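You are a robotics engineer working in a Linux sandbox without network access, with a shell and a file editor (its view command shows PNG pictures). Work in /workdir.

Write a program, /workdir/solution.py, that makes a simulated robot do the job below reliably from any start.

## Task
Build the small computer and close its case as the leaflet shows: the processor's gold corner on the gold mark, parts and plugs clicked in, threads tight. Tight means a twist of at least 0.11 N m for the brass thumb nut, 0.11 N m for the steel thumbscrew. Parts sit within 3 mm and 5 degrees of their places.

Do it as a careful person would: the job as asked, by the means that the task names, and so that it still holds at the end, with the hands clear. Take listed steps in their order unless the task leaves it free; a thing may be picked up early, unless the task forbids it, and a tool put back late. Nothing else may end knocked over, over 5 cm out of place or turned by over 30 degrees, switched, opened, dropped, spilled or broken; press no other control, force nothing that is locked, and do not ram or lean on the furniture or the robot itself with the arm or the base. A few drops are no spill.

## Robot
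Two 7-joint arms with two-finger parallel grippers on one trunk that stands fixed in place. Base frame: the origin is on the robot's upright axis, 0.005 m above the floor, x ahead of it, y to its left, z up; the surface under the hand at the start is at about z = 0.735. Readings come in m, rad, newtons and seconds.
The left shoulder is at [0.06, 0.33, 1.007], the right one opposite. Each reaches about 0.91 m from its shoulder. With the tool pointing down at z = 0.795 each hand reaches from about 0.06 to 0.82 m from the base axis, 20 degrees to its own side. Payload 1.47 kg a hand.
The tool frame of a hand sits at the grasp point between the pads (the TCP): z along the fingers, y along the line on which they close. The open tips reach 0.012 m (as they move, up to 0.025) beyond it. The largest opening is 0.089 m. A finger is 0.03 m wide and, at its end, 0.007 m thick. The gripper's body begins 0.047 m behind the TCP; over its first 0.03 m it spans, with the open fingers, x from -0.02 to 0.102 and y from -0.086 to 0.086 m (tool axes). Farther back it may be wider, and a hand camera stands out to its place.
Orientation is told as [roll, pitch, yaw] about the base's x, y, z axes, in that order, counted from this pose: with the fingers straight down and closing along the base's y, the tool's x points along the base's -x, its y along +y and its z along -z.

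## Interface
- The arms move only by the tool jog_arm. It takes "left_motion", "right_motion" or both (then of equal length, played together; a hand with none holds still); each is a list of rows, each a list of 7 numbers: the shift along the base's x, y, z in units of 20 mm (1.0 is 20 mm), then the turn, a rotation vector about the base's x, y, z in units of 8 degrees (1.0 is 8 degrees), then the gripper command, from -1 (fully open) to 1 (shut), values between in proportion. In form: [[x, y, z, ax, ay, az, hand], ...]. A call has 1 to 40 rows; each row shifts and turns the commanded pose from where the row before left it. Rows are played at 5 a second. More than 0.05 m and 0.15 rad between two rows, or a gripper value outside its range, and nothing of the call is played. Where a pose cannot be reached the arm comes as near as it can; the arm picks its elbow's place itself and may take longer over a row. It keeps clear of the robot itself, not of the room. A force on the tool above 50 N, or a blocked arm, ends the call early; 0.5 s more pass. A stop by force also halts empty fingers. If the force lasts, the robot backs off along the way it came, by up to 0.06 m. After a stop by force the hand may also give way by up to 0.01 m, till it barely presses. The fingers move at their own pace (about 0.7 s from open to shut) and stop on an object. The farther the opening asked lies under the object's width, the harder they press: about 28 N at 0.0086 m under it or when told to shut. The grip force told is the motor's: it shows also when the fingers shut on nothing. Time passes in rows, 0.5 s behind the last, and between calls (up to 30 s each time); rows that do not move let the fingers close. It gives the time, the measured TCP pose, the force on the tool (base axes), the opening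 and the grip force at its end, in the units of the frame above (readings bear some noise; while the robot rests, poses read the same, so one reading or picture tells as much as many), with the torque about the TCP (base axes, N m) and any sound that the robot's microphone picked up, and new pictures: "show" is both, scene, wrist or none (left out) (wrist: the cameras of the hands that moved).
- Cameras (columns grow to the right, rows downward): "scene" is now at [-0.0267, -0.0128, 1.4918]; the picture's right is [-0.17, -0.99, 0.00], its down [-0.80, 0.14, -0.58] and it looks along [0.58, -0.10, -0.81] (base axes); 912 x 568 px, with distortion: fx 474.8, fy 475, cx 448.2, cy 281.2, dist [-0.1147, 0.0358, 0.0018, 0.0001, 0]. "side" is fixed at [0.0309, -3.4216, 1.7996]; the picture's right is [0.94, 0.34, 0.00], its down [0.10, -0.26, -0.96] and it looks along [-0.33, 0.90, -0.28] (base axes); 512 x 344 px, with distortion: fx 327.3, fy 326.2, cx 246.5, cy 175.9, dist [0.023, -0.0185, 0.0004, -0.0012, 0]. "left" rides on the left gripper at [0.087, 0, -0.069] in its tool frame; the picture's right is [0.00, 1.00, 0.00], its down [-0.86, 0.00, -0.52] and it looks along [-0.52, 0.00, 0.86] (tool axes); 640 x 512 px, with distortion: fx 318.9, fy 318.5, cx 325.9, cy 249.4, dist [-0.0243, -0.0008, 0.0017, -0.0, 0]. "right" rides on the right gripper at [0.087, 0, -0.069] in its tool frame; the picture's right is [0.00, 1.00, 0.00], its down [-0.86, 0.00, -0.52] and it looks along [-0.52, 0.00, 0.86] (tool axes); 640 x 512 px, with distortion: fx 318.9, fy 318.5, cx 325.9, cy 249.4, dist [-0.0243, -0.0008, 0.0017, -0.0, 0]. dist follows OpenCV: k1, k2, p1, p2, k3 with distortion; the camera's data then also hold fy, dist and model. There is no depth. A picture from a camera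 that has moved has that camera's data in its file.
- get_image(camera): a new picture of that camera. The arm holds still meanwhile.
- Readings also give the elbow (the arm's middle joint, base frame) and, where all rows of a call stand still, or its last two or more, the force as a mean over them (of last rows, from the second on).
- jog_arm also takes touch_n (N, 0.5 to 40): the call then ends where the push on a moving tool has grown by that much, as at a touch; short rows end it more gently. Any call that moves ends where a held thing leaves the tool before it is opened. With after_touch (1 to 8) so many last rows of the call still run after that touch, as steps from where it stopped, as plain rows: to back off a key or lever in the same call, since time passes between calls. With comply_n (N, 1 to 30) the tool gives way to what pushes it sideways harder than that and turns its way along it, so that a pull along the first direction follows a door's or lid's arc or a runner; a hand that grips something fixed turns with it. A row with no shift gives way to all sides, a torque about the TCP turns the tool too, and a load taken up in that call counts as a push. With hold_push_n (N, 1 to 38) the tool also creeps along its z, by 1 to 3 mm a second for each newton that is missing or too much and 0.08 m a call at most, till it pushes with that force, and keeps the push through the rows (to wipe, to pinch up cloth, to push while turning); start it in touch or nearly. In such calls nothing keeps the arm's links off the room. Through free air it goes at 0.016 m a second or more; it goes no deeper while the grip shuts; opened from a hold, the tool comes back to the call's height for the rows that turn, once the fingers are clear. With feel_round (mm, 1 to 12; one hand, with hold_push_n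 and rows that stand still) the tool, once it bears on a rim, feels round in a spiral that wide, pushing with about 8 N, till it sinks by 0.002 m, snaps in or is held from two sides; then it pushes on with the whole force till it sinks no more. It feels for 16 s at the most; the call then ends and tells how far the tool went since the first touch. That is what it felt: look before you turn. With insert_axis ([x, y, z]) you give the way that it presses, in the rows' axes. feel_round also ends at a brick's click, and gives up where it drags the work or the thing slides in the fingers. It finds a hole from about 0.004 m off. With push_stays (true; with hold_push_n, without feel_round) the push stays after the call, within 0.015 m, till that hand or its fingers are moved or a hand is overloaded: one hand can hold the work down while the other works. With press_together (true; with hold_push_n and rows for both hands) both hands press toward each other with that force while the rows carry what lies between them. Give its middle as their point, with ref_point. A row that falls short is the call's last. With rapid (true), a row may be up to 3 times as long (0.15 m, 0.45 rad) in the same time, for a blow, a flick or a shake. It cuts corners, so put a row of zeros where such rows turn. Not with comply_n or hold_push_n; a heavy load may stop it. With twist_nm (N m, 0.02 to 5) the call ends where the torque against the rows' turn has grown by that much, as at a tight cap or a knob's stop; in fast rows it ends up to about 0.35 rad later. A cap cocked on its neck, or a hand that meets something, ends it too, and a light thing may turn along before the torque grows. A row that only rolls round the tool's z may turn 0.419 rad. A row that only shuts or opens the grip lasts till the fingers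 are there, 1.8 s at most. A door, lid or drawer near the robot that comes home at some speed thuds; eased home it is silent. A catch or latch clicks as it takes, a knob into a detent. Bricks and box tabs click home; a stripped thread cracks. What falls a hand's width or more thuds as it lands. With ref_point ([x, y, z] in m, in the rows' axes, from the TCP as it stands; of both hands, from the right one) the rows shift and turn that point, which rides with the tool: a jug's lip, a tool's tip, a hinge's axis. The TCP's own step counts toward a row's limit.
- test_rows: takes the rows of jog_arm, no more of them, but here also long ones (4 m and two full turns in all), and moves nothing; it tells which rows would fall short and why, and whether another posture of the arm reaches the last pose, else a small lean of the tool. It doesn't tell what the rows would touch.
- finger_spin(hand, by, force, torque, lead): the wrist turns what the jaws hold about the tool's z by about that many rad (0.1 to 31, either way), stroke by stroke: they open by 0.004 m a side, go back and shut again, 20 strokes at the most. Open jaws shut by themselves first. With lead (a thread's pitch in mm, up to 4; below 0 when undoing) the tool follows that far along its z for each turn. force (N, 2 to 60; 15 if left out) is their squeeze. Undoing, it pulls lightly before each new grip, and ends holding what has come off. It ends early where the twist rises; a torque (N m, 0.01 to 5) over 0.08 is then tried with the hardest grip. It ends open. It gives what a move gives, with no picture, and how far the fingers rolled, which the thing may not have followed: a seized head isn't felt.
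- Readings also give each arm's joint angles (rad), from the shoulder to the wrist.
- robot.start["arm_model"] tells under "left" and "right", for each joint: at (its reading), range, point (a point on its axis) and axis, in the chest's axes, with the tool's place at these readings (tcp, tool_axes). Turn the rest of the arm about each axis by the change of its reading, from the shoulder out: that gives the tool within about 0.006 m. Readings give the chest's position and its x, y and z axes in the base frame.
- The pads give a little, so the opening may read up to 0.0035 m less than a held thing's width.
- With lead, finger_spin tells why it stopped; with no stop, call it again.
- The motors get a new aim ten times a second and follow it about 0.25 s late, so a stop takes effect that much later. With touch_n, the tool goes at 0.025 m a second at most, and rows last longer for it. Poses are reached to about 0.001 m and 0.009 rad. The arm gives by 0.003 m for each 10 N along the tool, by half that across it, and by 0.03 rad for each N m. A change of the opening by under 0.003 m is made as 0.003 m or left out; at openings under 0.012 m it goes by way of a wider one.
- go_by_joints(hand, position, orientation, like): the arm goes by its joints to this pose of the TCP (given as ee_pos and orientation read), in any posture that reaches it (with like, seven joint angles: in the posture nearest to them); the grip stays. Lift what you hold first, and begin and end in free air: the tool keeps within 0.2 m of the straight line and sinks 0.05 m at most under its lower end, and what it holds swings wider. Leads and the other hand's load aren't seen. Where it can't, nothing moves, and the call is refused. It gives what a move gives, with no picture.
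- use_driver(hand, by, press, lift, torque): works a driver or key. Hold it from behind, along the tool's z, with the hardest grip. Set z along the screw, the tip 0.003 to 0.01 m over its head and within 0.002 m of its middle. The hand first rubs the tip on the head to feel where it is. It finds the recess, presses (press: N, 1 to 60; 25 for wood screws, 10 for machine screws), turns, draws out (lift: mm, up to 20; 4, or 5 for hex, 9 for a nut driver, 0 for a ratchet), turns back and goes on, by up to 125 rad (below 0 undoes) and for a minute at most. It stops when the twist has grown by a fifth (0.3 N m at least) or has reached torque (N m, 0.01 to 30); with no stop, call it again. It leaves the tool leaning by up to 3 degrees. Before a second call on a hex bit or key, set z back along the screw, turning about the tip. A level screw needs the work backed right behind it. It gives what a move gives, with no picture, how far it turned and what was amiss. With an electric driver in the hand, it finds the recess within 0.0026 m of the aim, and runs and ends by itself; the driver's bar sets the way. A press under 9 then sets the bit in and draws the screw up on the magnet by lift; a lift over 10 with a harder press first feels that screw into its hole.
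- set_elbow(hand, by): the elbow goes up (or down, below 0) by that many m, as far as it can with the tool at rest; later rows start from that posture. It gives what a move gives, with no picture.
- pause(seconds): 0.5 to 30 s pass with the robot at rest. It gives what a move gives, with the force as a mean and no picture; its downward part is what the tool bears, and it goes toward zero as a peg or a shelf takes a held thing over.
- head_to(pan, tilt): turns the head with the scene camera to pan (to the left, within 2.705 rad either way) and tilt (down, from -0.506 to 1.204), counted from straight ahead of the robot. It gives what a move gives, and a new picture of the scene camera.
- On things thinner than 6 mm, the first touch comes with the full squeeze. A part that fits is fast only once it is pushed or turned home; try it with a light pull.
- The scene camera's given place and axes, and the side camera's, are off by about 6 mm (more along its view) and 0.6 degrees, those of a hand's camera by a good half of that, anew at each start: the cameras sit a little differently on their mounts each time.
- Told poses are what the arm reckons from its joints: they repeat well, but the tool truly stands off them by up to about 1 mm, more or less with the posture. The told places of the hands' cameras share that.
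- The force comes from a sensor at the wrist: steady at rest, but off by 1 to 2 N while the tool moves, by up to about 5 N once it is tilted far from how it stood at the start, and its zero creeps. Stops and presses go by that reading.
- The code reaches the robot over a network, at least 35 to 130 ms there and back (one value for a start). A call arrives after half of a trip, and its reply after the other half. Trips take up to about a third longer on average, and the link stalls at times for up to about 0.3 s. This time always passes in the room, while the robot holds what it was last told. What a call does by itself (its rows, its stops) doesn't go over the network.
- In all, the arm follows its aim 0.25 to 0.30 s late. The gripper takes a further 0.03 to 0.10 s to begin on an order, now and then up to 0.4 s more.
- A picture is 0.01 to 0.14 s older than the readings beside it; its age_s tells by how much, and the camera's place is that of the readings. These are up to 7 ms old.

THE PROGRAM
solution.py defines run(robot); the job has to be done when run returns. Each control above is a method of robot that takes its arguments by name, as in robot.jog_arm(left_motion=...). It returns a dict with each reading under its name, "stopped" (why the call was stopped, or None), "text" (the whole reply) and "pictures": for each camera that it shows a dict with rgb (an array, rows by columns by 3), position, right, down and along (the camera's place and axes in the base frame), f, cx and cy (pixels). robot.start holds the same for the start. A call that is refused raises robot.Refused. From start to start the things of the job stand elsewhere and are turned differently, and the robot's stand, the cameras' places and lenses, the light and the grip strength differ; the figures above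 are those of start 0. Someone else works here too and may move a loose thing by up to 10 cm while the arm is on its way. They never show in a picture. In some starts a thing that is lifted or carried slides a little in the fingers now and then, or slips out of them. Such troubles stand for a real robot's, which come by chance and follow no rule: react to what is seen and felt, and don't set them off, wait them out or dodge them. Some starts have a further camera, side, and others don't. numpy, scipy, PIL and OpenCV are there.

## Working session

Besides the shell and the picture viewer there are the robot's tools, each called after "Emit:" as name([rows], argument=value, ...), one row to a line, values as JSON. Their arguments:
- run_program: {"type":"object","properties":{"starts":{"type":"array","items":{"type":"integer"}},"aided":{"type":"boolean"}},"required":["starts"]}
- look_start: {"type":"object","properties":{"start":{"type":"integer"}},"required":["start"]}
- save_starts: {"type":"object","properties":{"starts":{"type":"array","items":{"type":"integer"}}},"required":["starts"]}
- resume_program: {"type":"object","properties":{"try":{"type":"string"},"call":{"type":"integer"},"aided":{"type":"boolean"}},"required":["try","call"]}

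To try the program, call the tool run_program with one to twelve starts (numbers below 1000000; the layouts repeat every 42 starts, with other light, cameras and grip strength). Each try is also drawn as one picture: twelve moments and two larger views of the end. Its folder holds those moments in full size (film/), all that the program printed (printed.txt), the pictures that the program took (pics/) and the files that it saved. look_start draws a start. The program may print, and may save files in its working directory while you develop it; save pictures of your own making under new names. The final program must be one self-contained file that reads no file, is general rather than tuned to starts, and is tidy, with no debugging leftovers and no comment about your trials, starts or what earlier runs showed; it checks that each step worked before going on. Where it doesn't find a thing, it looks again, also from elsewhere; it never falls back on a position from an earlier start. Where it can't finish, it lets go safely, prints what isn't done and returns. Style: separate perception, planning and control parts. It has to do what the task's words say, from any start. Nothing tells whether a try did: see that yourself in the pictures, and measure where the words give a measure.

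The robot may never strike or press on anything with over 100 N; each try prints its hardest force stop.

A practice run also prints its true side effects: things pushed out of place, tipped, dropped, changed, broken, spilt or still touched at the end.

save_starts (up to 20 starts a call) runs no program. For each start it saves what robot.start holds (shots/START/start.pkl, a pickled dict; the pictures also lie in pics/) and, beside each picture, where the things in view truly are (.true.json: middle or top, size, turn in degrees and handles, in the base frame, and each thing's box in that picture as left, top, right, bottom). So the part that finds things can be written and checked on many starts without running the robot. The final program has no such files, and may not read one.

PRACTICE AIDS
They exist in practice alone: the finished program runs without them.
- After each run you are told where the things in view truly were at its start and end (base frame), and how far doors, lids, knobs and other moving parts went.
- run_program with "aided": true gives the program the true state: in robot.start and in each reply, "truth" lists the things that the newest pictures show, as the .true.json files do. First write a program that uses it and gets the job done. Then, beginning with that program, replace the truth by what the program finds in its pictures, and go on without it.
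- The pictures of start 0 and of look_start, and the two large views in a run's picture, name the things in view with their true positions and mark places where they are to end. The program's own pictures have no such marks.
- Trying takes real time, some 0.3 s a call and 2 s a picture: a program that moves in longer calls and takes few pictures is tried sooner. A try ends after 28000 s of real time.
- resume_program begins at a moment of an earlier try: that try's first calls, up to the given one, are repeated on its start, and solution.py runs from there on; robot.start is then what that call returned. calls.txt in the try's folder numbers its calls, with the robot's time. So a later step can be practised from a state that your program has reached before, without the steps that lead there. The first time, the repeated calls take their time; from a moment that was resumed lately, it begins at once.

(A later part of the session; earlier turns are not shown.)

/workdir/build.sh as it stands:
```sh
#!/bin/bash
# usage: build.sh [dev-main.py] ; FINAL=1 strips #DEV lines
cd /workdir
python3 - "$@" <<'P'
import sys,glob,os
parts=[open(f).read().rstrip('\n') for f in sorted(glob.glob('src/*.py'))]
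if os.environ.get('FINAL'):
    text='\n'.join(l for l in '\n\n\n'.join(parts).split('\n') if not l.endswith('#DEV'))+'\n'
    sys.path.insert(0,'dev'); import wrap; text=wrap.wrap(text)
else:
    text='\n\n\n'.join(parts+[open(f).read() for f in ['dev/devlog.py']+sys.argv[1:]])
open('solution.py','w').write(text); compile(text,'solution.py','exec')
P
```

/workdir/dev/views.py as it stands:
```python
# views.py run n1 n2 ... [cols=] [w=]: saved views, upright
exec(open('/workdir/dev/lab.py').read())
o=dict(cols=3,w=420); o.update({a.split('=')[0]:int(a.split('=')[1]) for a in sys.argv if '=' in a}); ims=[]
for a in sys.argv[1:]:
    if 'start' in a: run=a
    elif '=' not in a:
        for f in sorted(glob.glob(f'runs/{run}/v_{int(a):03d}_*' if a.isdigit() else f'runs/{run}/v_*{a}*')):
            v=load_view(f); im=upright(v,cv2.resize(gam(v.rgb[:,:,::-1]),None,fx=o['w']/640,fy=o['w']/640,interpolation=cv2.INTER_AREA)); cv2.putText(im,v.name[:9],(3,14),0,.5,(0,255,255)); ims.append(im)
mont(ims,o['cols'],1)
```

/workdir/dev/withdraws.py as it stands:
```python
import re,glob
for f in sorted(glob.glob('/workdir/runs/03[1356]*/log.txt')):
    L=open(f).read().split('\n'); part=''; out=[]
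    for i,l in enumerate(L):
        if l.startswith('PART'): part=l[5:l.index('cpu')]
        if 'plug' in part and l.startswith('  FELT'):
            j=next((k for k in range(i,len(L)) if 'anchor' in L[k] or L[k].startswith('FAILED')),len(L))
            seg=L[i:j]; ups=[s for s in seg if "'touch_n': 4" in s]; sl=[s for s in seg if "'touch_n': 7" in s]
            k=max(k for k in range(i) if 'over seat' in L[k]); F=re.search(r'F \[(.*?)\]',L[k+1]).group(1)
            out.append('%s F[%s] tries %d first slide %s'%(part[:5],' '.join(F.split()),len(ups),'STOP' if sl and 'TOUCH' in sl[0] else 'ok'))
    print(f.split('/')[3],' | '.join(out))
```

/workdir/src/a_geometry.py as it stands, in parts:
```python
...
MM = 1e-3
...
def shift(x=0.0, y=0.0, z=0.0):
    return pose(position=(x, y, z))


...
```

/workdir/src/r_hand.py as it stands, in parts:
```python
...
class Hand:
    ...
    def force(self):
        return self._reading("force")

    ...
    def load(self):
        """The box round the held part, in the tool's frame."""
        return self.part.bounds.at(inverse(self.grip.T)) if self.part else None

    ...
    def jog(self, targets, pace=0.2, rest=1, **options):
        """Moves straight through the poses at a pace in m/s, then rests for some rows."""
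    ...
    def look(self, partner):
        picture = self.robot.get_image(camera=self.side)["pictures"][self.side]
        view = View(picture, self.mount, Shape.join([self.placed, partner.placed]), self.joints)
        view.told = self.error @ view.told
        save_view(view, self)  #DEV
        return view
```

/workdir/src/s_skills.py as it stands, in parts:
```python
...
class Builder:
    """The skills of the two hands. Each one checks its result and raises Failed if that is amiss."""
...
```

View /tmp/m.png

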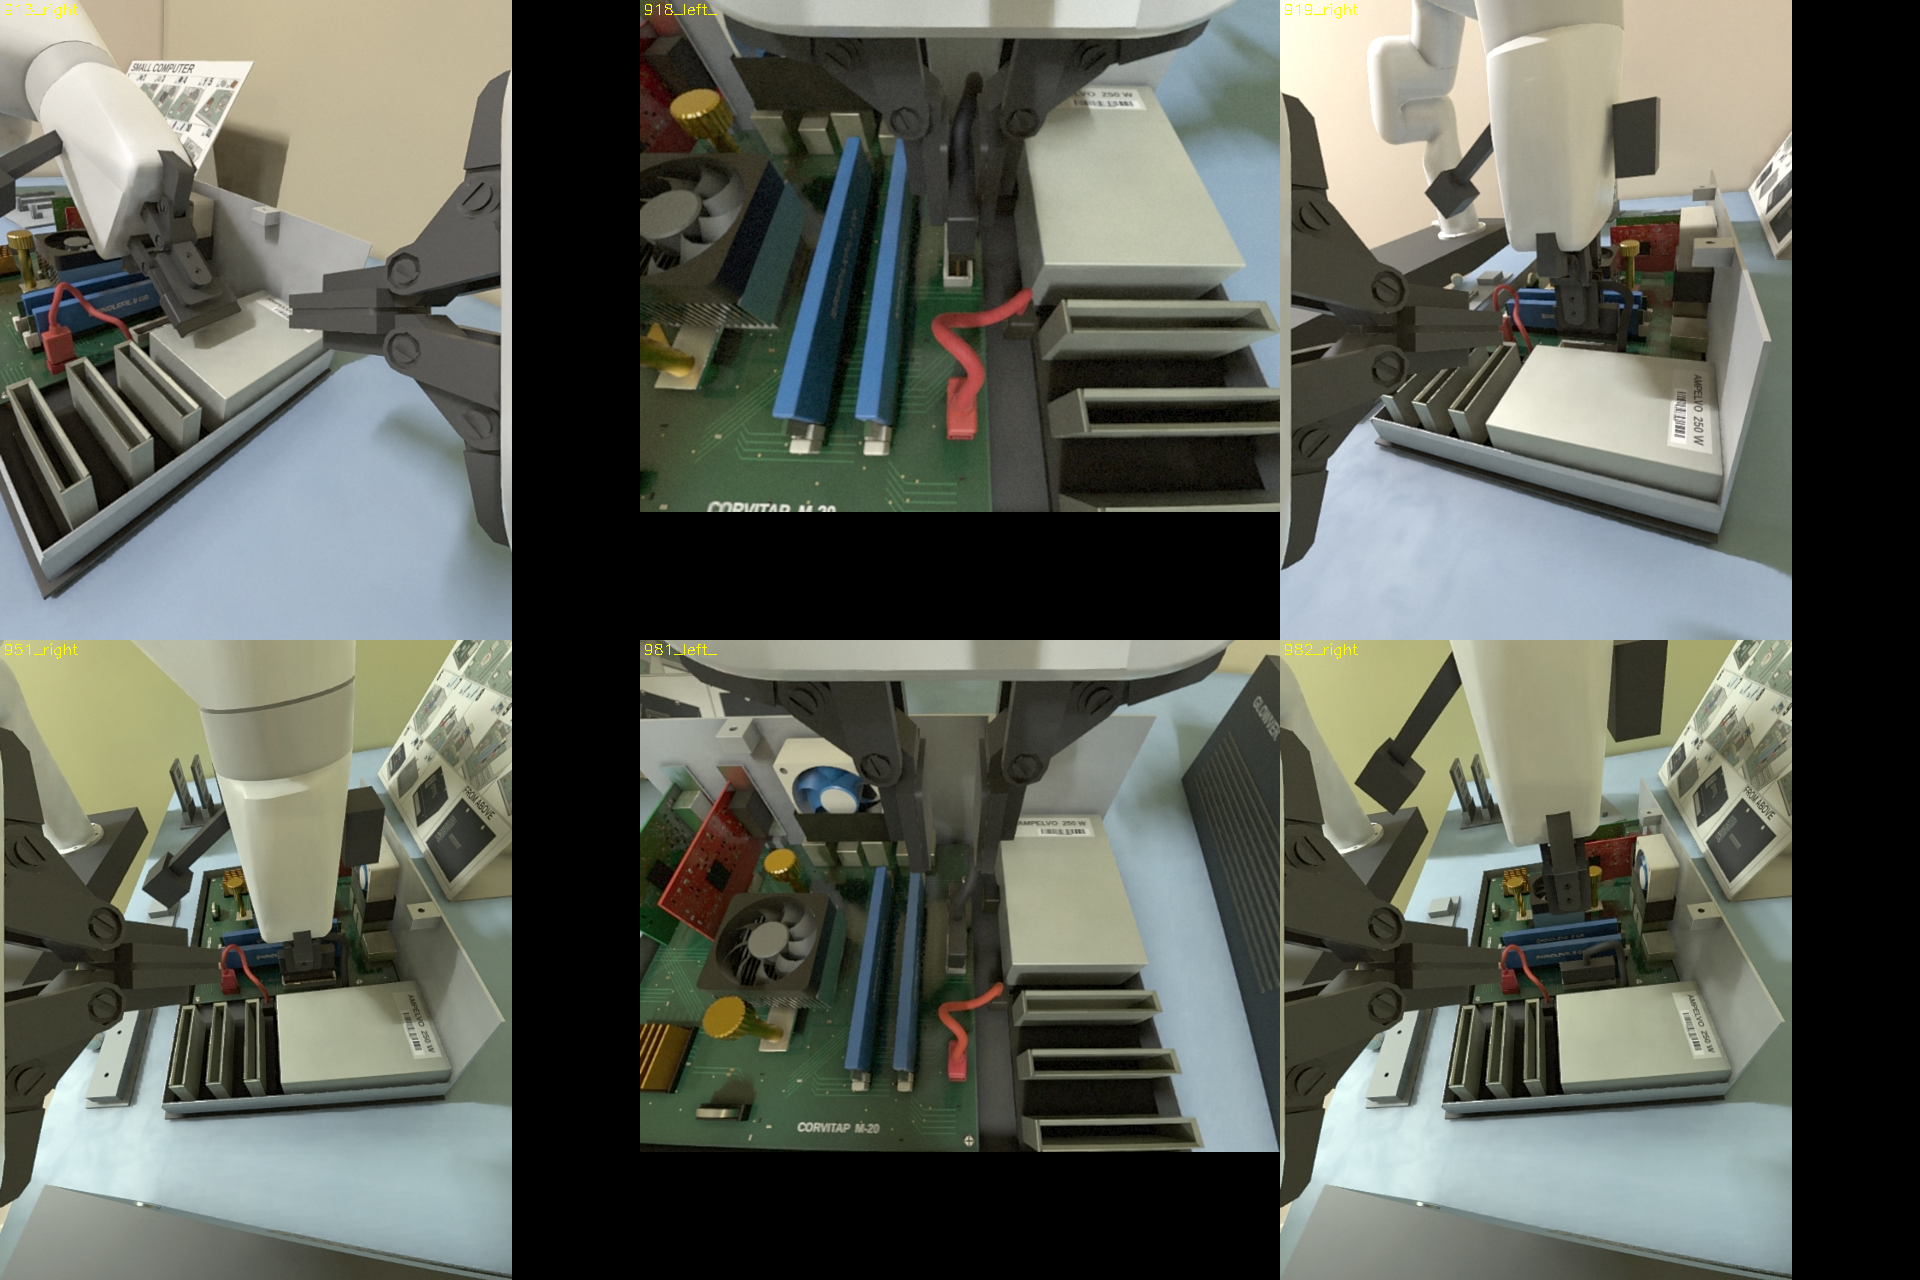

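```bash
cd /workdir && sed -n 1,60p src/c1_shapes.py; cat dev/fake.py; grep -n "def finger_obstacles" -B2 -A14 src/f_scene.py; sed -n 935,945p runs/036_start147/calls.txt | cut -c1-160
```

```text
def spot(x, y, z, diameter, colour=BLACK):
    """A hole or print on a level face."""
    return rod(x, y, (z, z + 0.05), diameter, colour, hard=False)


def thumb_head(bottom, shoulder, top, colour):
    """The round head of a nut or screw, which is chamfered above its shoulder."""
    return rod(0, 0, (bottom, shoulder), 18, colour) + rod(0, 0, (shoulder, top), 16.4, colour, hard=False)


def case_shape():
    """The open case with its board: x toward the rear wall, y to the left, z up from the bench."""
    frame = (box((-116, 119), (-172, 176), (0, 5), DARK, sharp=False) + box((115, 117), (-168, 172), (5, 122), GREY)
             + box((-113, -111), (-168, 172), (5, 28), GREY) + box((-111, 115), (170, 172), (5, 28), GREY)
             + box((-111, 115), (-168, -166), (5, 28), GREY) + box((-10, 115), (-162.9, -82.1), (5, SUPPLY_TOP), STEEL)
             + well(span(100, 26), span(28, 61), (46, 74), 1.9, BLACK))
    for x, y in SCREW_PLACES:
        frame += box((96, 115), span(y, 16), (111, 122), GREY) + spot(x, y, 122, 4.6)
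    for x, y in BAY_PLACES:
        frame += well(span(x, 8.6), span(y, 71.6), (5, 48), 1.7, ZINC)
    for x in (53.3, -21.2):
        frame += box(span(x, 12), (-81.5, -68.5), (5, 25.4), BLACK, sharp=False)
    for y in (146.5, 106.5):
        frame += box((106, 115), span(y, 15), (16, 24), GREY)
    board = box((-102, 110), (-61, 164.8), (14.4, BOARD_TOP), BOARD_GREEN) + box(span(-3, 48), span(54, 48), (16, 21.7), WHITE)
    for k, side in itertools.product(range(4), (-1, 1)):
        lug = box((20.6, 23.8), span(side * 16.5, 7), (21.7, 25.7), WHITE, sharp=False)
        board += moved(shift_mm(-3, 54) @ turn(Z * k * np.pi / 2), lug)
    for x, y in STUD_PLACES:
        board += rod(x, y, (16, 28), 9, STEEL) + rod(x, y, (28, 40.6), 4, STEEL)
    for x in np.linspace(-28, 26, 7):
        board += rod(x, 94, (16, 23.4), 6.1, STEEL)
    for y in (2, -22):
        board += box(span(-3, 138.4), span(y, 6.5), (16, 22), BLACK)
        board += box(span(-70, 8), span(y, 6.4), (22, 33.3), WHITE) + box(span(64, 8), span(y, 6.4), (22, 33.3), WHITE)
    for y, top in (((50, 68), 42.5), ((28, 44), 33.4), ((6, 22), 44.3), ((-32, -2), 29.3)):
        board += box((86, 115), y, (16, top), STEEL)
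    board += (well(span(-60, 32.8), span(130, 32.8), (16, 20.3), 1.9, BLACK) + box(span(-60, 22), span(130, 22), (16, 17), STEEL)
              + well(span(-85.8, 3.8), span(77, 20.8), (16, 23.7), 1.6, BLACK)
              + well(span(22, 50.8), span(-49, 9.8), (16, 23.4), 1.7, WHITE) + well(span(-60, 14.6), span(-50, 5.4), (16, 23), 1.5, RED)
              + well(span(60, 36.4), span(151, 3), (16, 24.3), 2.2, WHITE) + well(span(60, 22.4), span(111, 3), (16, 24.3), 2.2, WHITE))
    return Shape.of(frame, board)


def tray_shape():
    """The tray, from the middle of the processor's stand; its block has holes for nuts and screws."""
    return Shape.of(box(44, (-277, 33), (0, 4), GREY), box(30, (-272, -97), (4, TRAY_TOP), GREY),
                    box(29, 29, (4, 16), GREY), well(span(0, 4), span(-57, 21), (4, 13.5), 2.8, GREY),
                    *(spot(0, y, TRAY_TOP, 9) for y in NUT_HOLES), *(spot(0, y, TRAY_TOP, 4.2) for y in SCREW_HOLES))


def card_rack_shape():
    solids = box(152, (-92, 86), (0, 4), GREY)
    for y in (63, 25):
        solids += box(100, span(y, 8), (4, 9), GREY, sharp=False)
    for y in (-14, -60):
        solids += box((-54, 48), span(y, 8), (4, 13), GREY, sharp=False) + box((-54, -45), span(y, 8), (4, 25), GREY, sharp=False)
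    return Shape.of(solids)


class Fake:
    """kinematic stand-in"""
    class Refused(Exception): pass
    def __init__(s,i):
        s.start=pickle.load(open(f'/workdir/shots/{i}/start.pkl' if i<12 else f'/workdir/known/{i}_start.pkl','rb')); s.d=dict(s.start,stopped=None); s.d.pop('arm_model'); s.d['pictures']=pickle.load(open('/workdir/shots/0/start.pkl','rb'))['pictures']; s.H={k:Hand(s,k,s.d) for k in('left','right')}
    def go_by_joints(s,hand,position,orientation,like): s.d.update({hand+'_ee_pos':position,hand+'_orientation':orientation,hand+'_joint angles':like}); s.d['time']+=2.5; s.d['stopped']=None; return dict(s.d)
    def jog_arm(s,**k):
        far={}
        for side,h in s.H.items():
            T=h.T
            for r in k.get(side+'_motion',[]):
                T=pose((turn(np.array(r[3:6])*8*DEG)@T)[:3,:3],T[:3,3]+np.array(r[:3])*.02); s.d[side+'_width']=max((1-r[6])*WIDEST/2,s.w.get(side,0)); s.d['time']+=.2
            if side+'_motion' in k:
                Q=h.kinematics.postures(T)
                while not len(Q): T=stepped(T,0.2*step_between(T,h.T)); Q=h.kinematics.postures(T); far['out of reach']=1
                q=Q[np.abs(Q-h.joints).max(1).argmin()]
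                s.go_by_joints(side,T[:3,3],Rotation.from_matrix((T@TOOL_DOWN)[:3,:3]).as_euler('xyz'),q); s.d['time']-=2
        s.last=str(k.keys()); return dict(s.d,stopped='twist' if 'twist_nm' in k else None,**far)
    last=''; w={}
    def finger_spin(s,**k): return dict(s.d,stopped='torque asked')
    def get_image(s,camera): return s.d
def dry(i,run,only=()):
    global save_view,ATTEMPTS
    save_view=lambda *a:None; ATTEMPTS=4
    R=Fake(i); B=Builder(R); S=B.scene; F=pickle.load(open(f'/workdir/known/{i}.pkl','rb'))[1]
    def fc(v): S.case.T=F[0]; S.bench.T=F[1]; S.leaflet.T=F[0]@shift(.18,.33); return True
    def ff(v):
        log('views',len(v))
        for t,T in zip(S.things,F): t.T=T
        return True
    S.find_case=fc; S.calibrate=lambda *v:True; S.orient=lambda *a:None; S.find_fixtures=ff; B.track_down=lambda p:False; S.find=lambda p,v,t=None:setattr(p,'astray',False) or 1; S.follow=lambda *a,**k:True; S.anchor=lambda v:[np.eye(4)]*len(v)
    g=B.grasp
    def grasp(st,p,*a): R.w[st.hand.side]=st.grip.width; return g(st,p,*a)
    B.grasp=grasp; S.settle=lambda *a:None; sd=B.screw_down; B.screw_down=lambda *a:sd(*a) or True; ph=B.press_home; B.press_home=lambda p:ph(p) or B.planner.pressing(p) is not None
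    def pr(h,*a): h.clicked=True; return 0
    B.press=pr; B.start_thread=lambda h:None; ld=B.lay_down
    def lay(h):
        p=h.part; ld(h); m=apply(p.T,p.middle); r=min((flat_pose(0,0,S.level,a*DEG)@r for r in p.rests for a in range(0,360,5)),key=lambda T:min(gap(T@w,p.T)[1] for w in p.twins)); p.T=shift(*(m-apply(r,p.middle))[:2])@r
    B.lay_down=lay
    B.survey()
    for p in S.parts:
        t=time.time(); log('PART',p.name)
        try:
            if not only or any(o in p.name for o in only): persist(B.install,p)
        except Exception as e: log('GAVEUP',p.name,e if isinstance(e,Failed) else traceback.format_exc())
        for h in B.hands: h.part=None
        p.T=S.case.T@p.seat; p.seated=True; p.home=('case',p.seat); log('  cpu %.1f'%(time.time()-t))
    log('calls',NCALL[0],'time',R.d['time']); return B
def state(i,upto=None):
    """builder with the scene of start i, parts before `upto` seated, hands parked"""
    global save_view
    save_view=lambda *a:None
    R=Fake(i); B=Builder(R); S=B.scene
    for t,T in zip(S.things,pickle.load(open(f'/workdir/known/{i}.pkl','rb'))[1]): t.T=T
    for h in B.hands: h.swing(B.planner.parked[h])
    for p in S.parts:
        if upto is None or upto in p.name: return B,S,B.planner,p
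        p.T=S.case.T@p.seat; p.seated=True; p.home=('case',p.seat)
70-                                   if thing.T[2, 3] < self.level + 0.06 or thing is self.hood])
71-
72:    def finger_obstacles(self, part, graze):
73-        """All that the fingers must keep off when they handle a part, less the depth by which they may graze it."""
74-        shape = Shape.join([self.scenery(part, self.bench), Shape.join([BENCH, WALLS]).at(self.bench.T @ shift_mm(z=-1))])
75-        shape.half -= graze
76-        return shape
77-
78-    def find_case(self, views):
79-        """Finds the case roughly; the bench and the leaflet get a first place beside it."""
80-        ground = Shape.of(box(9000, 9000, (700, 725), BENCH_BLUE))
81-        T = sweep(CASE, shift(0.57, 0, BENCH_HEIGHT), 0.22, 30, views, ground)[1]
82-        fit = fit_shape(CASE, T, freedom(T, (7, 7, 9), (0.3, 0.3, 2)), clearest_views(views, CASE.at(T), ground, 1), ground, 5, 2)
83-        log("find_case", round(fit.support, 2), fit.count, pp(fit.T))  #DEV
84-        if fit.support > 0.4 and fit.count > 500:
85-            self.case.T = flat_pose(*fit.T[:3, 3], yaw_of(fit.T))
86-            self.bench.T, self.leaflet.T = self.case.T @ BENCH_BY_CASE, self.case.T @ shift(0.18, 0.33)
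935 1664.5 s jog_arm
936 1665.9 s jog_arm
937 1667.3 s jog_arm
938 1669.0 s jog_arm
939 1670.0 s jog_arm
940 1671.2 s jog_arm
941 1672.3 s jog_arm
942 1673.3 s jog_arm
943 1674.5 s jog_arm
944 1675.5 s jog_arm
945 1676.5 s jog_arm
```

```bash
cd /workdir && cat > dev/x_lead.py <<'E'
def run(robot):
    src='/workdir/runs/036_start147/'
    st=pickle.load(open(src+'known_start.pkl','rb'))
    for k,v in st.items(): robot.start.setdefault(k,v)
    B=Builder(robot); M,F=pickle.load(open(src+'known.pkl','rb'))
    for t,T in zip(B.scene.things,F): t.T=T
    h,r=B.hands; C=B.scene.case.T[:3,:3]; low=h.aim; p0=h.T[:3,3]
    def say(tag,reply): print(tag,((h.T[:3,3]-p0)@C*1e3).round(1),(h.force@C).round(1),'w %.1f'%(h.width*1e3),'STOP' if reply['stopped'] else '')
    def to(x,y,z,**k): say((x,y,z),h.jog([shift(*C@(x,y,z)*MM)@low],**k))
    B.look(h); B.look(r)
    to(0,-2,0,touch_n=7,rest=3)
    h.opening=0.027; to(0,-6,0,rest=4)
    B.look(h); B.look(r)
    to(-10,-6,2,touch_n=7); B.look(h)
    to(-20,-6,3,touch_n=7); B.look(h); B.look(r)
    say('up',h.jog([shift(z=0.09)@h.aim],0.025,touch_n=4)); B.look(h); B.look(r)
E
./build.sh dev/x_lead.py && echo ok
```

```text
ok
```

Emit:
resume_program(try="036_start147", call=939)

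```text
start 147: the program ran to its end; ended at 1680 s after 14 calls; force stops 0; side effects: none; picture: runs/037_start147/film.png
truly, at the start (base frame, m): black case hood middle [0.712, -0.374, 0.822], turned -65.0 degrees; square processor middle [0.39, 0.08, 0.764], turned -78.0 degrees; low fan cooler middle [0.447, 0.289, 0.766], turned -177.0 degrees; blue memory module middle [0.546, 0.463, 0.768], turned -68.0 degrees; blue memory module middle [0.561, 0.428, 0.768], turned -68.0 degrees; green network card middle [0.581, 0.384, 0.789], turned -68.0 degrees; red sound card middle [0.598, 0.341, 0.789], turned -68.0 degrees; solid-state disk middle [0.425, 0.452, 0.801], turned -89.0 degrees; solid-state disk middle [0.385, 0.451, 0.801], turned -89.0 degrees; solid-state disk middle [0.345, 0.451, 0.801], turned -89.0 degrees; clock cell middle [0.402, 0.024, 0.76], turned -78.0 degrees; brass thumb nut middle [0.403, -0.142, 0.753], turned 4.0 degrees; brass thumb nut middle [0.439, 0.011, 0.754], turned 39.0 degrees; orange heat sink middle [0.702, 0.21, 0.756], turned 142.0 degrees; white case fan middle [0.359, 0.182, 0.758], turned 49.0 degrees; black power plug middle [0.675, -0.127, 0.797], turned 102.0 degrees
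truly, at the end (base frame, m): black case hood middle [0.689, -0.459, 0.822], turned 12.0 degrees; low fan cooler middle [0.574, 0.054, 0.793], turned -78.0 degrees; blue memory module middle [0.59, -0.02, 0.779], turned -78.0 degrees; blue memory module middle [0.585, 0.003, 0.779], turned -78.0 degrees; green network card middle [0.618, 0.155, 0.8], turned -78.0 degrees; red sound card middle [0.626, 0.116, 0.8], turned -78.0 degrees; solid-state disk middle [0.425, 0.452, 0.801], turned -89.0 degrees; solid-state disk middle [0.385, 0.451, 0.801], turned -89.0 degrees; solid-state disk middle [0.345, 0.451, 0.801], turned -89.0 degrees; clock cell middle [0.488, 0.059, 0.772], turned 102.0 degrees; brass thumb nut middle [0.531, 0.044, 0.801], turned -127.0 degrees; brass thumb nut middle [0.617, 0.063, 0.801], turned 126.0 degrees; orange heat sink middle [0.502, 0.116, 0.773], turned 102.0 degrees; white case fan middle [0.68, 0.05, 0.826], turned -77.0 degrees; black power plug middle [0.62, -0.042, 0.778], turned 103.0 degrees; red data plug middle [0.54, -0.06, 0.778], turned 102.0 degrees
(0, -2, 0) [ 0.7 -1.4 -1. ] [-0.8 -0.8 -0.4] w 17.2 
(0, -6, 0) [ 0.6 -4.9 -0.4] [-0.5 -0.2 -0.3] w 27.2 
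(-10, -6, 2) [-9.8 -5.1  1.3] [-0.2 -0.3 -0.3] w 27.2 
(-20, -6, 3) [-19.8  -4.6   2.1] [-0.5 -0.3 -0. ] w 27.2 
up [-20.2  -5.4  92.5] [-0.3 -0.5 -0.5] w 27.2
```

```bash
cd /workdir && ls runs/037_start147 | grep ^v_ | tr '\n' ' '; OMP_NUM_THREADS=1 python3 dev/views.py 037_start147 1 5 10 13 cols=2 w=640
```

```text
v_001_left_survey.pkl v_002_right_survey.pkl v_005_left_survey.pkl v_006_right_survey.pkl v_008_left_survey.pkl v_010_left_survey.pkl v_011_right_survey.pkl v_013_left_survey.pkl v_014_right_survey.pkl 
```

View /tmp/m.png

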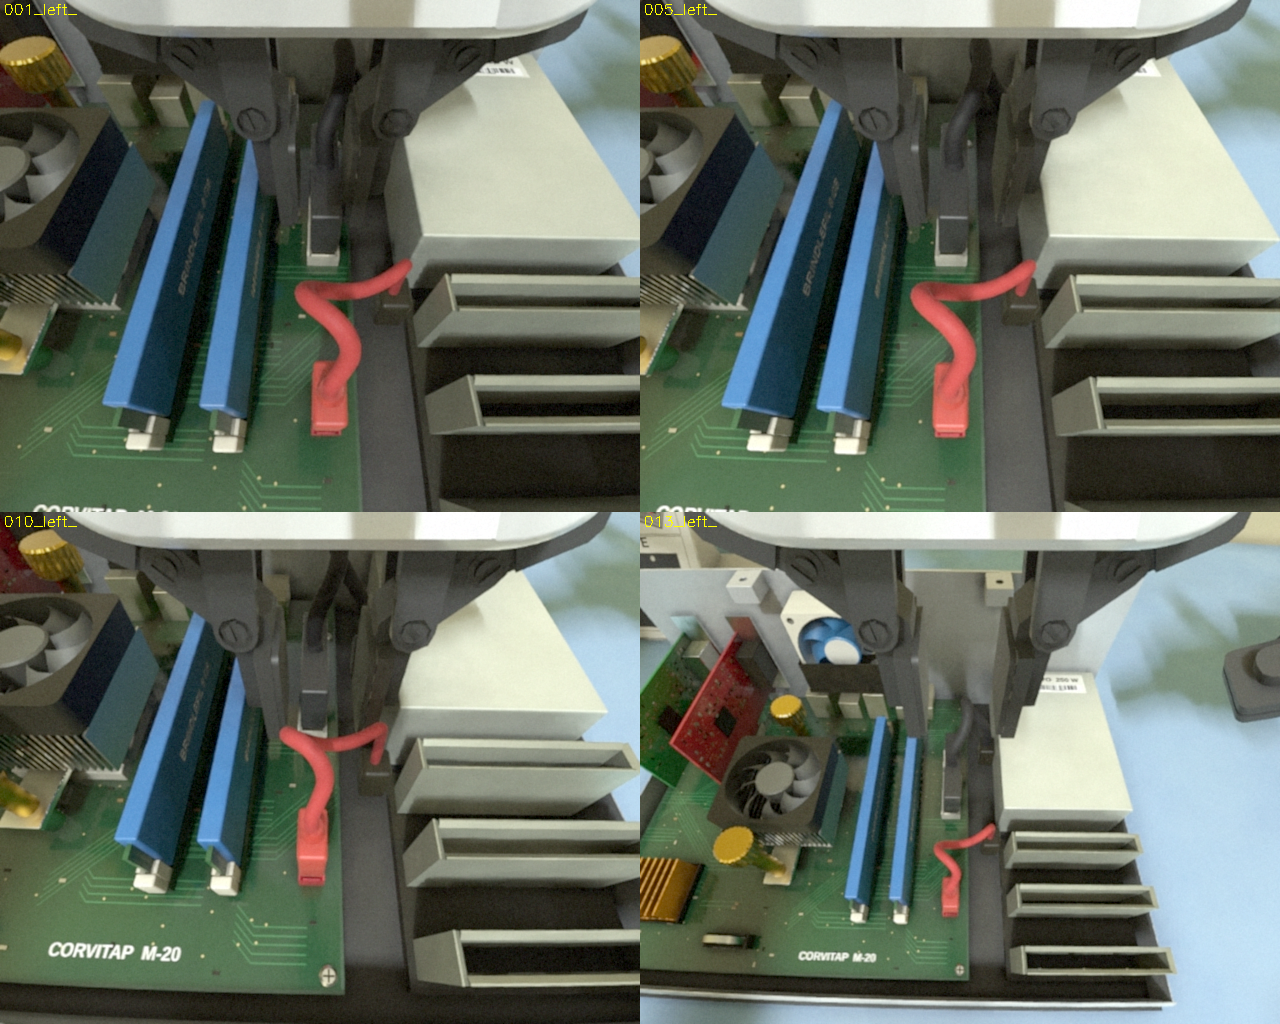

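```bash
cd /workdir && python3 dev/withdraws.py | grep -o "data  F\[[^]]*\] tries [0-9]* first slide [a-zA-Z]*" | awk '{print $(NF-3),$NF}' | sort | uniq -c; grep -n "BAY_PLACES =\|SUPPLY_TOP" src/*.py | head -3; grep -h -A400 "PART data plug" runs/036_start14*/log.txt | grep "^  seat" | head -0; for s in 146 148 149; do awk '/PART data plug/{f=1} f&&/^  seat/{print; exit}' runs/036_start$s/log.txt; done; sed -n 86,334p src/f_scene.py
```

```text
     45 1 ok
src/c1_shapes.py:15:             + box((-111, 115), (-168, -166), (5, 28), GREY) + box((-10, 115), (-162.9, -82.1), (5, SUPPLY_TOP), STEEL)
src/c1_shapes.py:90:BAY_PLACES = ((-32.1, -122.8), (-62.1, -122.8), (-92.1, -122.8))
src/c1_shapes.py:91:BOARD_TOP, SUPPLY_TOP, TRAY_TOP, NUT_HOLES, SCREW_HOLES = 16, 45.3, 17, (-117, -162), (-207, -252)
  seat cost 0.64 open 17.1 [449.  -99.8 797.5 180.   21.8   3.1]
  seat cost 0.64 open 17.1 [ 458.9 -122.8  803.9  179.9   21.9  -12.7]
  seat cost 0.64 open 17.1 [420.6 -35.2 799.4 180.   21.9   2.6]
            self.bench.T, self.leaflet.T = self.case.T @ BENCH_BY_CASE, self.case.T @ shift(0.18, 0.33)
        return self.case.T is not None

    def calibrate(self, views, shifts, turns):
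        """Fits the case in each view, then solves for its pose and for the errors of the cameras' mounts."""
        mounts = list({id(view.mount): view.mount for view in views}.values())
        ground = FLOOR.at(shift(z=self.level))
        ground.colour = BENCH.colour
        fits = [fit_shape(CASE, self.case.T, freedom(self.case.T, shifts, turns), [view], ground, 5, 2) for view in views]
        usable = [(view, fit) for view, fit in zip(views, fits) if fit.count > 300 and fit.support > 0.4]
        arm_error = np.diag(np.repeat((0.35 * MM, 0.04 * DEG), 3) ** 2)
        weights = [np.linalg.cholesky(np.linalg.inv(9 * fit.covariance + arm_error)).T for _, fit in usable]

        def residuals(unknown):
            case, errors = twisted(self.case.T, unknown[:6]), unknown[6:].reshape(-1, 6)
            mount_of = {id(mount): twisted(np.eye(4), error) for mount, error in zip(mounts, errors)}
            apart = [case[2, :2] / (0.03 * DEG), (errors / np.repeat((8 * MM, 0.5 * DEG), 3)).ravel()]
            for (view, fit), weight in zip(usable, weights):
                seen = view.told @ mount_of[id(view.mount)] @ inverse(view.T) @ fit.T
                apart.append(weight @ twist_between(case, seen))
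                if view.touch is not None:
                    apart.append((apply(inverse(seen), view.touch)[2:] - BOARD_TOP * MM) / (0.1 * MM))
            return np.concatenate(apart)

        solution = least_squares(residuals, np.zeros(6 + 6 * len(mounts)), loss="soft_l1", x_scale=MM)
        log("calibrate", len(usable), np.array([f.support for f in fits]), "touch", np.array([apply(inverse(f.T), v.touch)[2] * 1e3 - 16 for v, f in usable if v.touch is not None]), "rms", np.sqrt(np.mean(solution.fun ** 2)).round(2), solution.x * 1e3)  #DEV
        change = twisted(self.case.T, solution.x[:6]) @ inverse(self.case.T)
        for thing in self.things:
            thing.T = None if thing.T is None else change @ thing.T
        for mount, error in zip(mounts, solution.x[6:].reshape(-1, 6)):
            mount[:] = twisted(np.eye(4), error)
        return all(sum(view.mount is mount for view, _ in usable) >= 4 for mount in mounts)

    def fit(self, thing, guess, free, views, tries=1, trace=None):
        shape, scenery = self.laden(thing)
        views = clearest_views(views, shape.at(guess), scenery)
        fit = fit_shape(shape, guess, free, views, scenery, min(1.6 + 35 * thing.size, 6), tries)
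        fit.colour = colour_agreement(shape.at(fit.T), views, scenery)
        fit.presence = trace.presence(fit.T) if trace else 0
        buried = scenery.distance(apply(fit.T, thing.middle)) < -MM
        fit.doubts = sum(gap(T, fit.T)[0] < 0.006 for T in thing.misses) + 5 * buried + 3 * self.lacks_support(thing, fit.T)
        return fit

    def follow_case(self, views):
        """The fit of the case in each view. If the widest view hardly shows it in its place, it is first looked for round that."""
        def fit_each():
            shape = Shape.join([CASE, HOOD.at(self.hood.home[1])]) if self.hood.seated else CASE
            scenery = self.scenery(self.case, self.hood.seated and self.hood)
            fits = [fit_shape(shape, self.case.T, freedom(self.case.T, 1.3, 0.18), [view], scenery, 5) for view in views]
            log("    anchor", *("%.2f %d %s" % (fit.support, fit.count, tw(self.case.T, fit.T)) for fit in fits))  #DEV
            return fits

        fits = fit_each()
        widest = max(fits, key=lambda fit: fit.count, default=Fit(None))
        if widest.count > 150 and widest.support < 0.4:
            found = self.search(self.case, [self.case.T], 0.11, 30, views)
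            if found.support > widest.support + 0.08:
                self.move(self.case, flat_pose(*found.T[:2, 3], self.level, yaw_of(found.T)))
                return fit_each()
        return fits

    def anchor(self, views):
        """For each view, the correction that puts the case in its place: the arm's error."""
        fits = self.follow_case(views)
        good = [fit.count > 80 and fit.support > 0.3 for fit in fits]
        drift = sum(twist_between(self.case.T, fit.T) * usable for fit, usable in zip(fits, good)) / 4
        self.move(self.case, twisted(self.case.T, drift * (1, 1, 0, 0, 0, 1)))
        return [self.case.T @ inverse(fit.T) if usable else np.eye(4) for fit, usable in zip(fits, good)]

    def follow(self, thing, views, shifts, turns, frame=None, further=4):
        """Fits a thing near where it is thought to be, or further off if it is not there. Tells its support, or 0 if it is not seen."""
        frame = shift(*apply(thing.T, thing.middle)) if frame is None else frame
        free = freedom(thing.T, shifts, turns, frame)
        near, far = self.fit(thing, thing.T, free, views), self.fit(thing, thing.T, (free.T * further).T, views, 3)
        fit = max(near, far, key=lambda fit: fit.support * np.sqrt(max(near.count, far.count))
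                  - 0.17 * np.linalg.norm(twist_between(thing.T, fit.T) @ np.linalg.pinv(free)))
        log("    follow", thing.name, "near %.2f far %.2f c %.2f n %d" % (near.support, far.support, fit.colour, fit.count), "moved", tw(frame, fit.T @ inverse(thing.T) @ frame))  #DEV
        note_fit(self, thing, fit, views)  #DEV
        seen = (fit.support - 0.18) * np.sqrt(fit.count) > 1.2 and (fit.colour > 0.1 or fit.support > 0.45)
        if seen:
            self.move(thing, fit.T)
        return fit.support * seen

    def stands_out(self, part):
        """Whether a held part's outline shows. The cell mirrors its surroundings, and the black plug is lost in the dark at its socket."""
        return part.shape is not CELL and not (part.shape is POWER_PLUG and self.is_in_place(part, 0.04, np.pi))

    def follow_held(self, part, views, pads):
        """Fits a part between the pads of a hand. If two views hardly show it there, it may have swung or slid far between them."""
        guesses = [pads @ turn(Y * angle * DEG) @ inverse(pads) @ part.T for angle in (-50, -30, -10, 10, 30, 50)]
        guesses += [shift(*slide * unit(pads[:3, 1] * pads[2, 1] - Z)) @ part.T for slide in (0.011, 0.02)]
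        play = (1, 0.4, 1), (0.5, 2, 0.5), pads
        if part.shape is POWER_PLUG:  # its lead and its shadow look much like it, so a shift needs more evidence
            play = (0.7, 0.3, 0.7), (0.3, 1.3, 0.3), pads, (6, 1, 6, 1, 6, 1)
        support = self.follow(part, views, *play)
        if support < 0.39 and len(views) > 1:
            fits = [self.fit(part, T, freedom(T, (3, 0.5, 3), (0.5, 6, 0.5), pads), views, 3) for T in guesses]
            best = max(fits, key=lambda fit: fit.support)
            log("    swung %.2f" % best.support, tw(pads, best.T @ inverse(part.T) @ pads))  #DEV
            if best.support > max(0.42, support + 0.1):
                part.T = best.T
                self.follow(part, views, *play)

    def is_perched(self, thing, T):
        """Whether a loose thing would lie on or lean against something other than the bench."""
        return thing.shape.at(T).corners()[:, 2].min() > self.level + 0.003 or thing.slant(T, thing.rests) > 10 * DEG

    def lacks_support(self, thing, T):
        """Whether a part with no lead to hang on would be perched where there is nothing to bear it."""
        return (thing in self.parts and not thing.has_lead and self.is_perched(thing, T)
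                and thing.shape.at(T).clearance(self.scenery(thing, self.bench), 0.005) > 0.004)

    def follow_resting(self, part, views):
        """Fits a part that rests on something, after the holder that it stands in; tells its support."""
        holder = self.holder_of(part)
        if holder not in (None, self.case) and not self.follow(holder, views, (1, 1, 0), (0, 0, 0.4)):
            return 0
        height, tilt = (0.7, 0.8) if not holder and self.is_perched(part, part.T) else (0.3, 0.1)
        return self.follow(part, views, (1.5, 1.5, height), (tilt, tilt, 0.05 / part.size), further=(4, 4, 1, 1, 1, 4))

    def settle(self, part, views):
        """Lets a loose part tilt or rise, if that fits the views clearly better."""
        frame = shift(*apply(part.T, part.middle))
        level, free = (self.fit(part, part.T, freedom(part.T, *play, frame), views, 3)
                       for play in (((2, 2, 0.1), (0, 0, 3)), (2, (4, 4, 3))))
        log("    settle", part.name, "%.2f %.2f" % (level.support, free.support), tw(part.T, level.T), tw(part.T, free.T))  #DEV
        part.T = free.T if free.support > level.support + 0.08 else level.T

    def orient(self, part, views, doubted=False):
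        """Adds what the views show of a part's markings to the evidence, and takes the likeliest way round."""
        if part.shape in MARKINGS:
            markings, scenery = MARKINGS[part.shape], self.scenery(part)
            views = clearest_views(views, part.placed, scenery, 12 if part.shape is FAN else 4)
            scores = [sum(markings.likeness(part.T @ way, view, scenery) for view in views) for way in markings.ways]
            part.evidence = np.add(part.evidence, scores) - doubted * markings.doubt * np.eye(len(scores))[0]
            log("    orient", part.name, np.array(scores), part.evidence)  #DEV
            best = markings.ways[part.evidence.argmax()]
            part.home, part.origin = (place and (place[0], place[1] @ best) for place in (part.home, part.origin))
            self.relocate(part, part.T @ best)

    @staticmethod
    def relocate(part, T):
        """Gives a part a pose that may count its ways round otherwise. The evidence on them holds on if it has hardly moved."""
        kept = 0
        if part.shape in MARKINGS and part.T is not None:
            ways = MARKINGS[part.shape].ways
            gaps = np.array([[gap(T @ new, part.T @ old) for old in ways] for new in ways])
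            order = gaps[..., 1].argmin(1)
            kept = np.broadcast_to(part.evidence, len(ways))[order] * np.all(gaps[0, order[0]] < (0.015, 0.4))
        part.T, part.evidence = T, kept

    def search(self, thing, guesses, reach, leeway, views, trace=None):
        """The best fit of a thing that rests near one of the guesses."""
        shape, scenery = self.laden(thing)
        found = sorted((sweep(shape, T, reach, leeway, views, scenery, trace) for T in guesses), key=lambda hit: -hit[0])
        log("  swept", [((apply(T, thing.middle)[:2] * 1e3).astype(int).tolist(), round(s, 2)) for s, T in found[:4]])  #DEV
        fits, play = [Fit(None)], 1.2 + 8 * thing.size
        for score, T in found[:8 if trace else 3 + len(found) // 12]:
            if score > 0.6 * found[0][0]:
                height, tilt = (4, 7) if self.is_perched(thing, T) else (0.1, 0)
                free = freedom(T, (play, play, height), (tilt, tilt, 1.5 + 0.1 / thing.size), shift(*apply(T, thing.middle)))
                fits += [self.fit(thing, T @ way, free, views, 1, trace) for way in turns(1 + (thing is self.hood))]
        fits.sort(key=lambda fit: -fit.merit)
        log("search", thing.name, *("(%.2f s%.2f c%.2f p%.2f n%d %s)" % (f.merit, f.support, f.colour, f.presence, f.count, (apply(f.T, thing.middle) * 1e3).round()) for f in fits[:3] if f.T is not None))  #DEV
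        return fits[0]

    def find_near(self, thing, guesses, leeway, views):
        """Finds a large thing within some 14 cm of a guess, by a finer search if need be; tells whether it did."""
        fit = self.search(thing, guesses, 0.14, leeway, views)
        if fit.support < 0.35:
            tiles = [shift(x, y) @ T for T in guesses for x, y in itertools.product((-0.085, 0, 0.085), repeat=2)]
            fit = max(fit, self.search(thing, tiles, 0.045, leeway, views), key=lambda fit: fit.support)
        if fit.support > 0.22:
            self.move(thing, fit.T)
        return fit.support > 0.22

    def find_fixtures(self, views):
        """Finds the bench, the leaflet, the hood and the holders, with the parts that stand in them."""
        self.move(self.case, self.case.T)
        self.bench.T, self.leaflet.T = self.case.T @ BENCH_BY_CASE, None
        self.bench.T = fit_shape(BENCH, self.bench.T, freedom(self.bench.T, (8, 8, 0), (0, 0, 0.3), self.case.T), views,
                                 Shape.join([self.scenery(self.bench), TRUNK]), 12).T
        regions = ((self.hood, (-0.08, 0.04, 0.16), -0.43, 90),
                   (self.leaflet, (0.22,), 0.33, 15),
                   (self.tray, (-0.17,), 0.11, 15),
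                   (self.disk_rack, (-0.1,), 0.42, 60),
                   (self.card_rack, (0.08,), 0.37, 45))
        return all([self.find_near(thing, [self.case.T @ shift(x, y) for x in xs], leeway, views)
                    for thing, xs, y, leeway in regions])

    def bench_spots(self, part, views):
        """The places on the bench that have a part's colours. For a plug they are the places on the power supply that its lead reaches."""
        if part.has_lead:
            return apply(self.case.T, [(part.berth[0, 3] + x, y, SUPPLY_TOP * MM) for x in (-0.02, 0, 0.02) for y in (-0.145, -0.12, -0.095)])
        hiding = Shape.join([TRUNK, self.scenery(part, self.bench)[1:]])
        height = part.shape.at(part.rests[0]).centre[:, 2].max()
        grid = apply(self.bench.T, np.dstack(np.broadcast_arrays(*np.ogrid[0:0.6:0.003, -1.24:-0.01:0.003], height)))
        count = 10 if part.threaded else 6
        return colour_spots(part.shape, np.median(part.bounds.half), grid, views, hiding, count) - height * Z

    def fit_at_home(self, part, views, trace):
        """The fit of a part in its holder, which is looked for first."""
        holder = self.holder_of(part)
        if not holder or holder is not self.case and not self.find_near(holder, [holder.T], 90, views):
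            return Fit(None)
        T = holder.T @ part.home[1]
        fit = self.fit(part, T, freedom(T, 1.5, 1.5), views, 2, trace)
        log("  at home", part.name, "s%.2f c%.2f p%.2f n%d" % (fit.support, fit.colour, fit.presence, fit.count), tw(T, fit.T))  #DEV
        fit.support += -0.1 if holder is self.case else 0.1
        return fit

    def find(self, part, views, trace=None):
        """Finds a part in its holder, where its trace is, or else lying or leaning on the bench. Tells the merit of the best fit."""
        def enter(fit, merit):
            ranked.append((merit, fit))
            ranked.sort(key=lambda entry: -entry[0])

        def weigh(guesses, odds=1.0):
            fit = self.search(part, guesses, 0.008 if trace else 0.8 * min(part.size, 0.025), 180, views, trace)
            enter(fit, odds * fit.merit)

        ranked, at_home = [], self.fit_at_home(part, views, trace)
        enter(at_home, 1.1 * at_home.merit + 0.04)
        for T in part.misses[-1:]:
            unmoved = self.fit(part, T, freedom(T, 2, 3), views, 3, trace)
            enter(unmoved, 0.8 * unmoved.merit)
        if trace:
            weigh(trace.flat_poses())
            weigh(trace.tipped_poses(), 0.88)
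        else:
            places = self.bench_spots(part, views)
            for count, rest in enumerate(part.rests):
                if count < 2 or ranked[0][0] < SURE_MERIT + 0.08:
                    weigh([shift(*place) @ rest for place in places])
            for _, fit in ranked[:3]:
                if fit.merit > 0.6 * LEAST_MERIT and ranked[0][0] < SURE_MERIT:
                    foot = shift(*apply(fit.T, part.middle)[:2], part.shape.at(fit.T).corners()[:, 2].min())
                    weigh([foot @ T for T in part.leanings()], 0.88)
        best = ranked[0][1]
        if best.merit > LEAST_MERIT:
            if best is at_home:
                part.T = best.T
            else:
                self.relocate(part, best.T)
                part.home = None
                self.settle(part, views)
            part.astray = best.merit < SURE_MERIT
            self.orient(part, views)
        return best.merit
```

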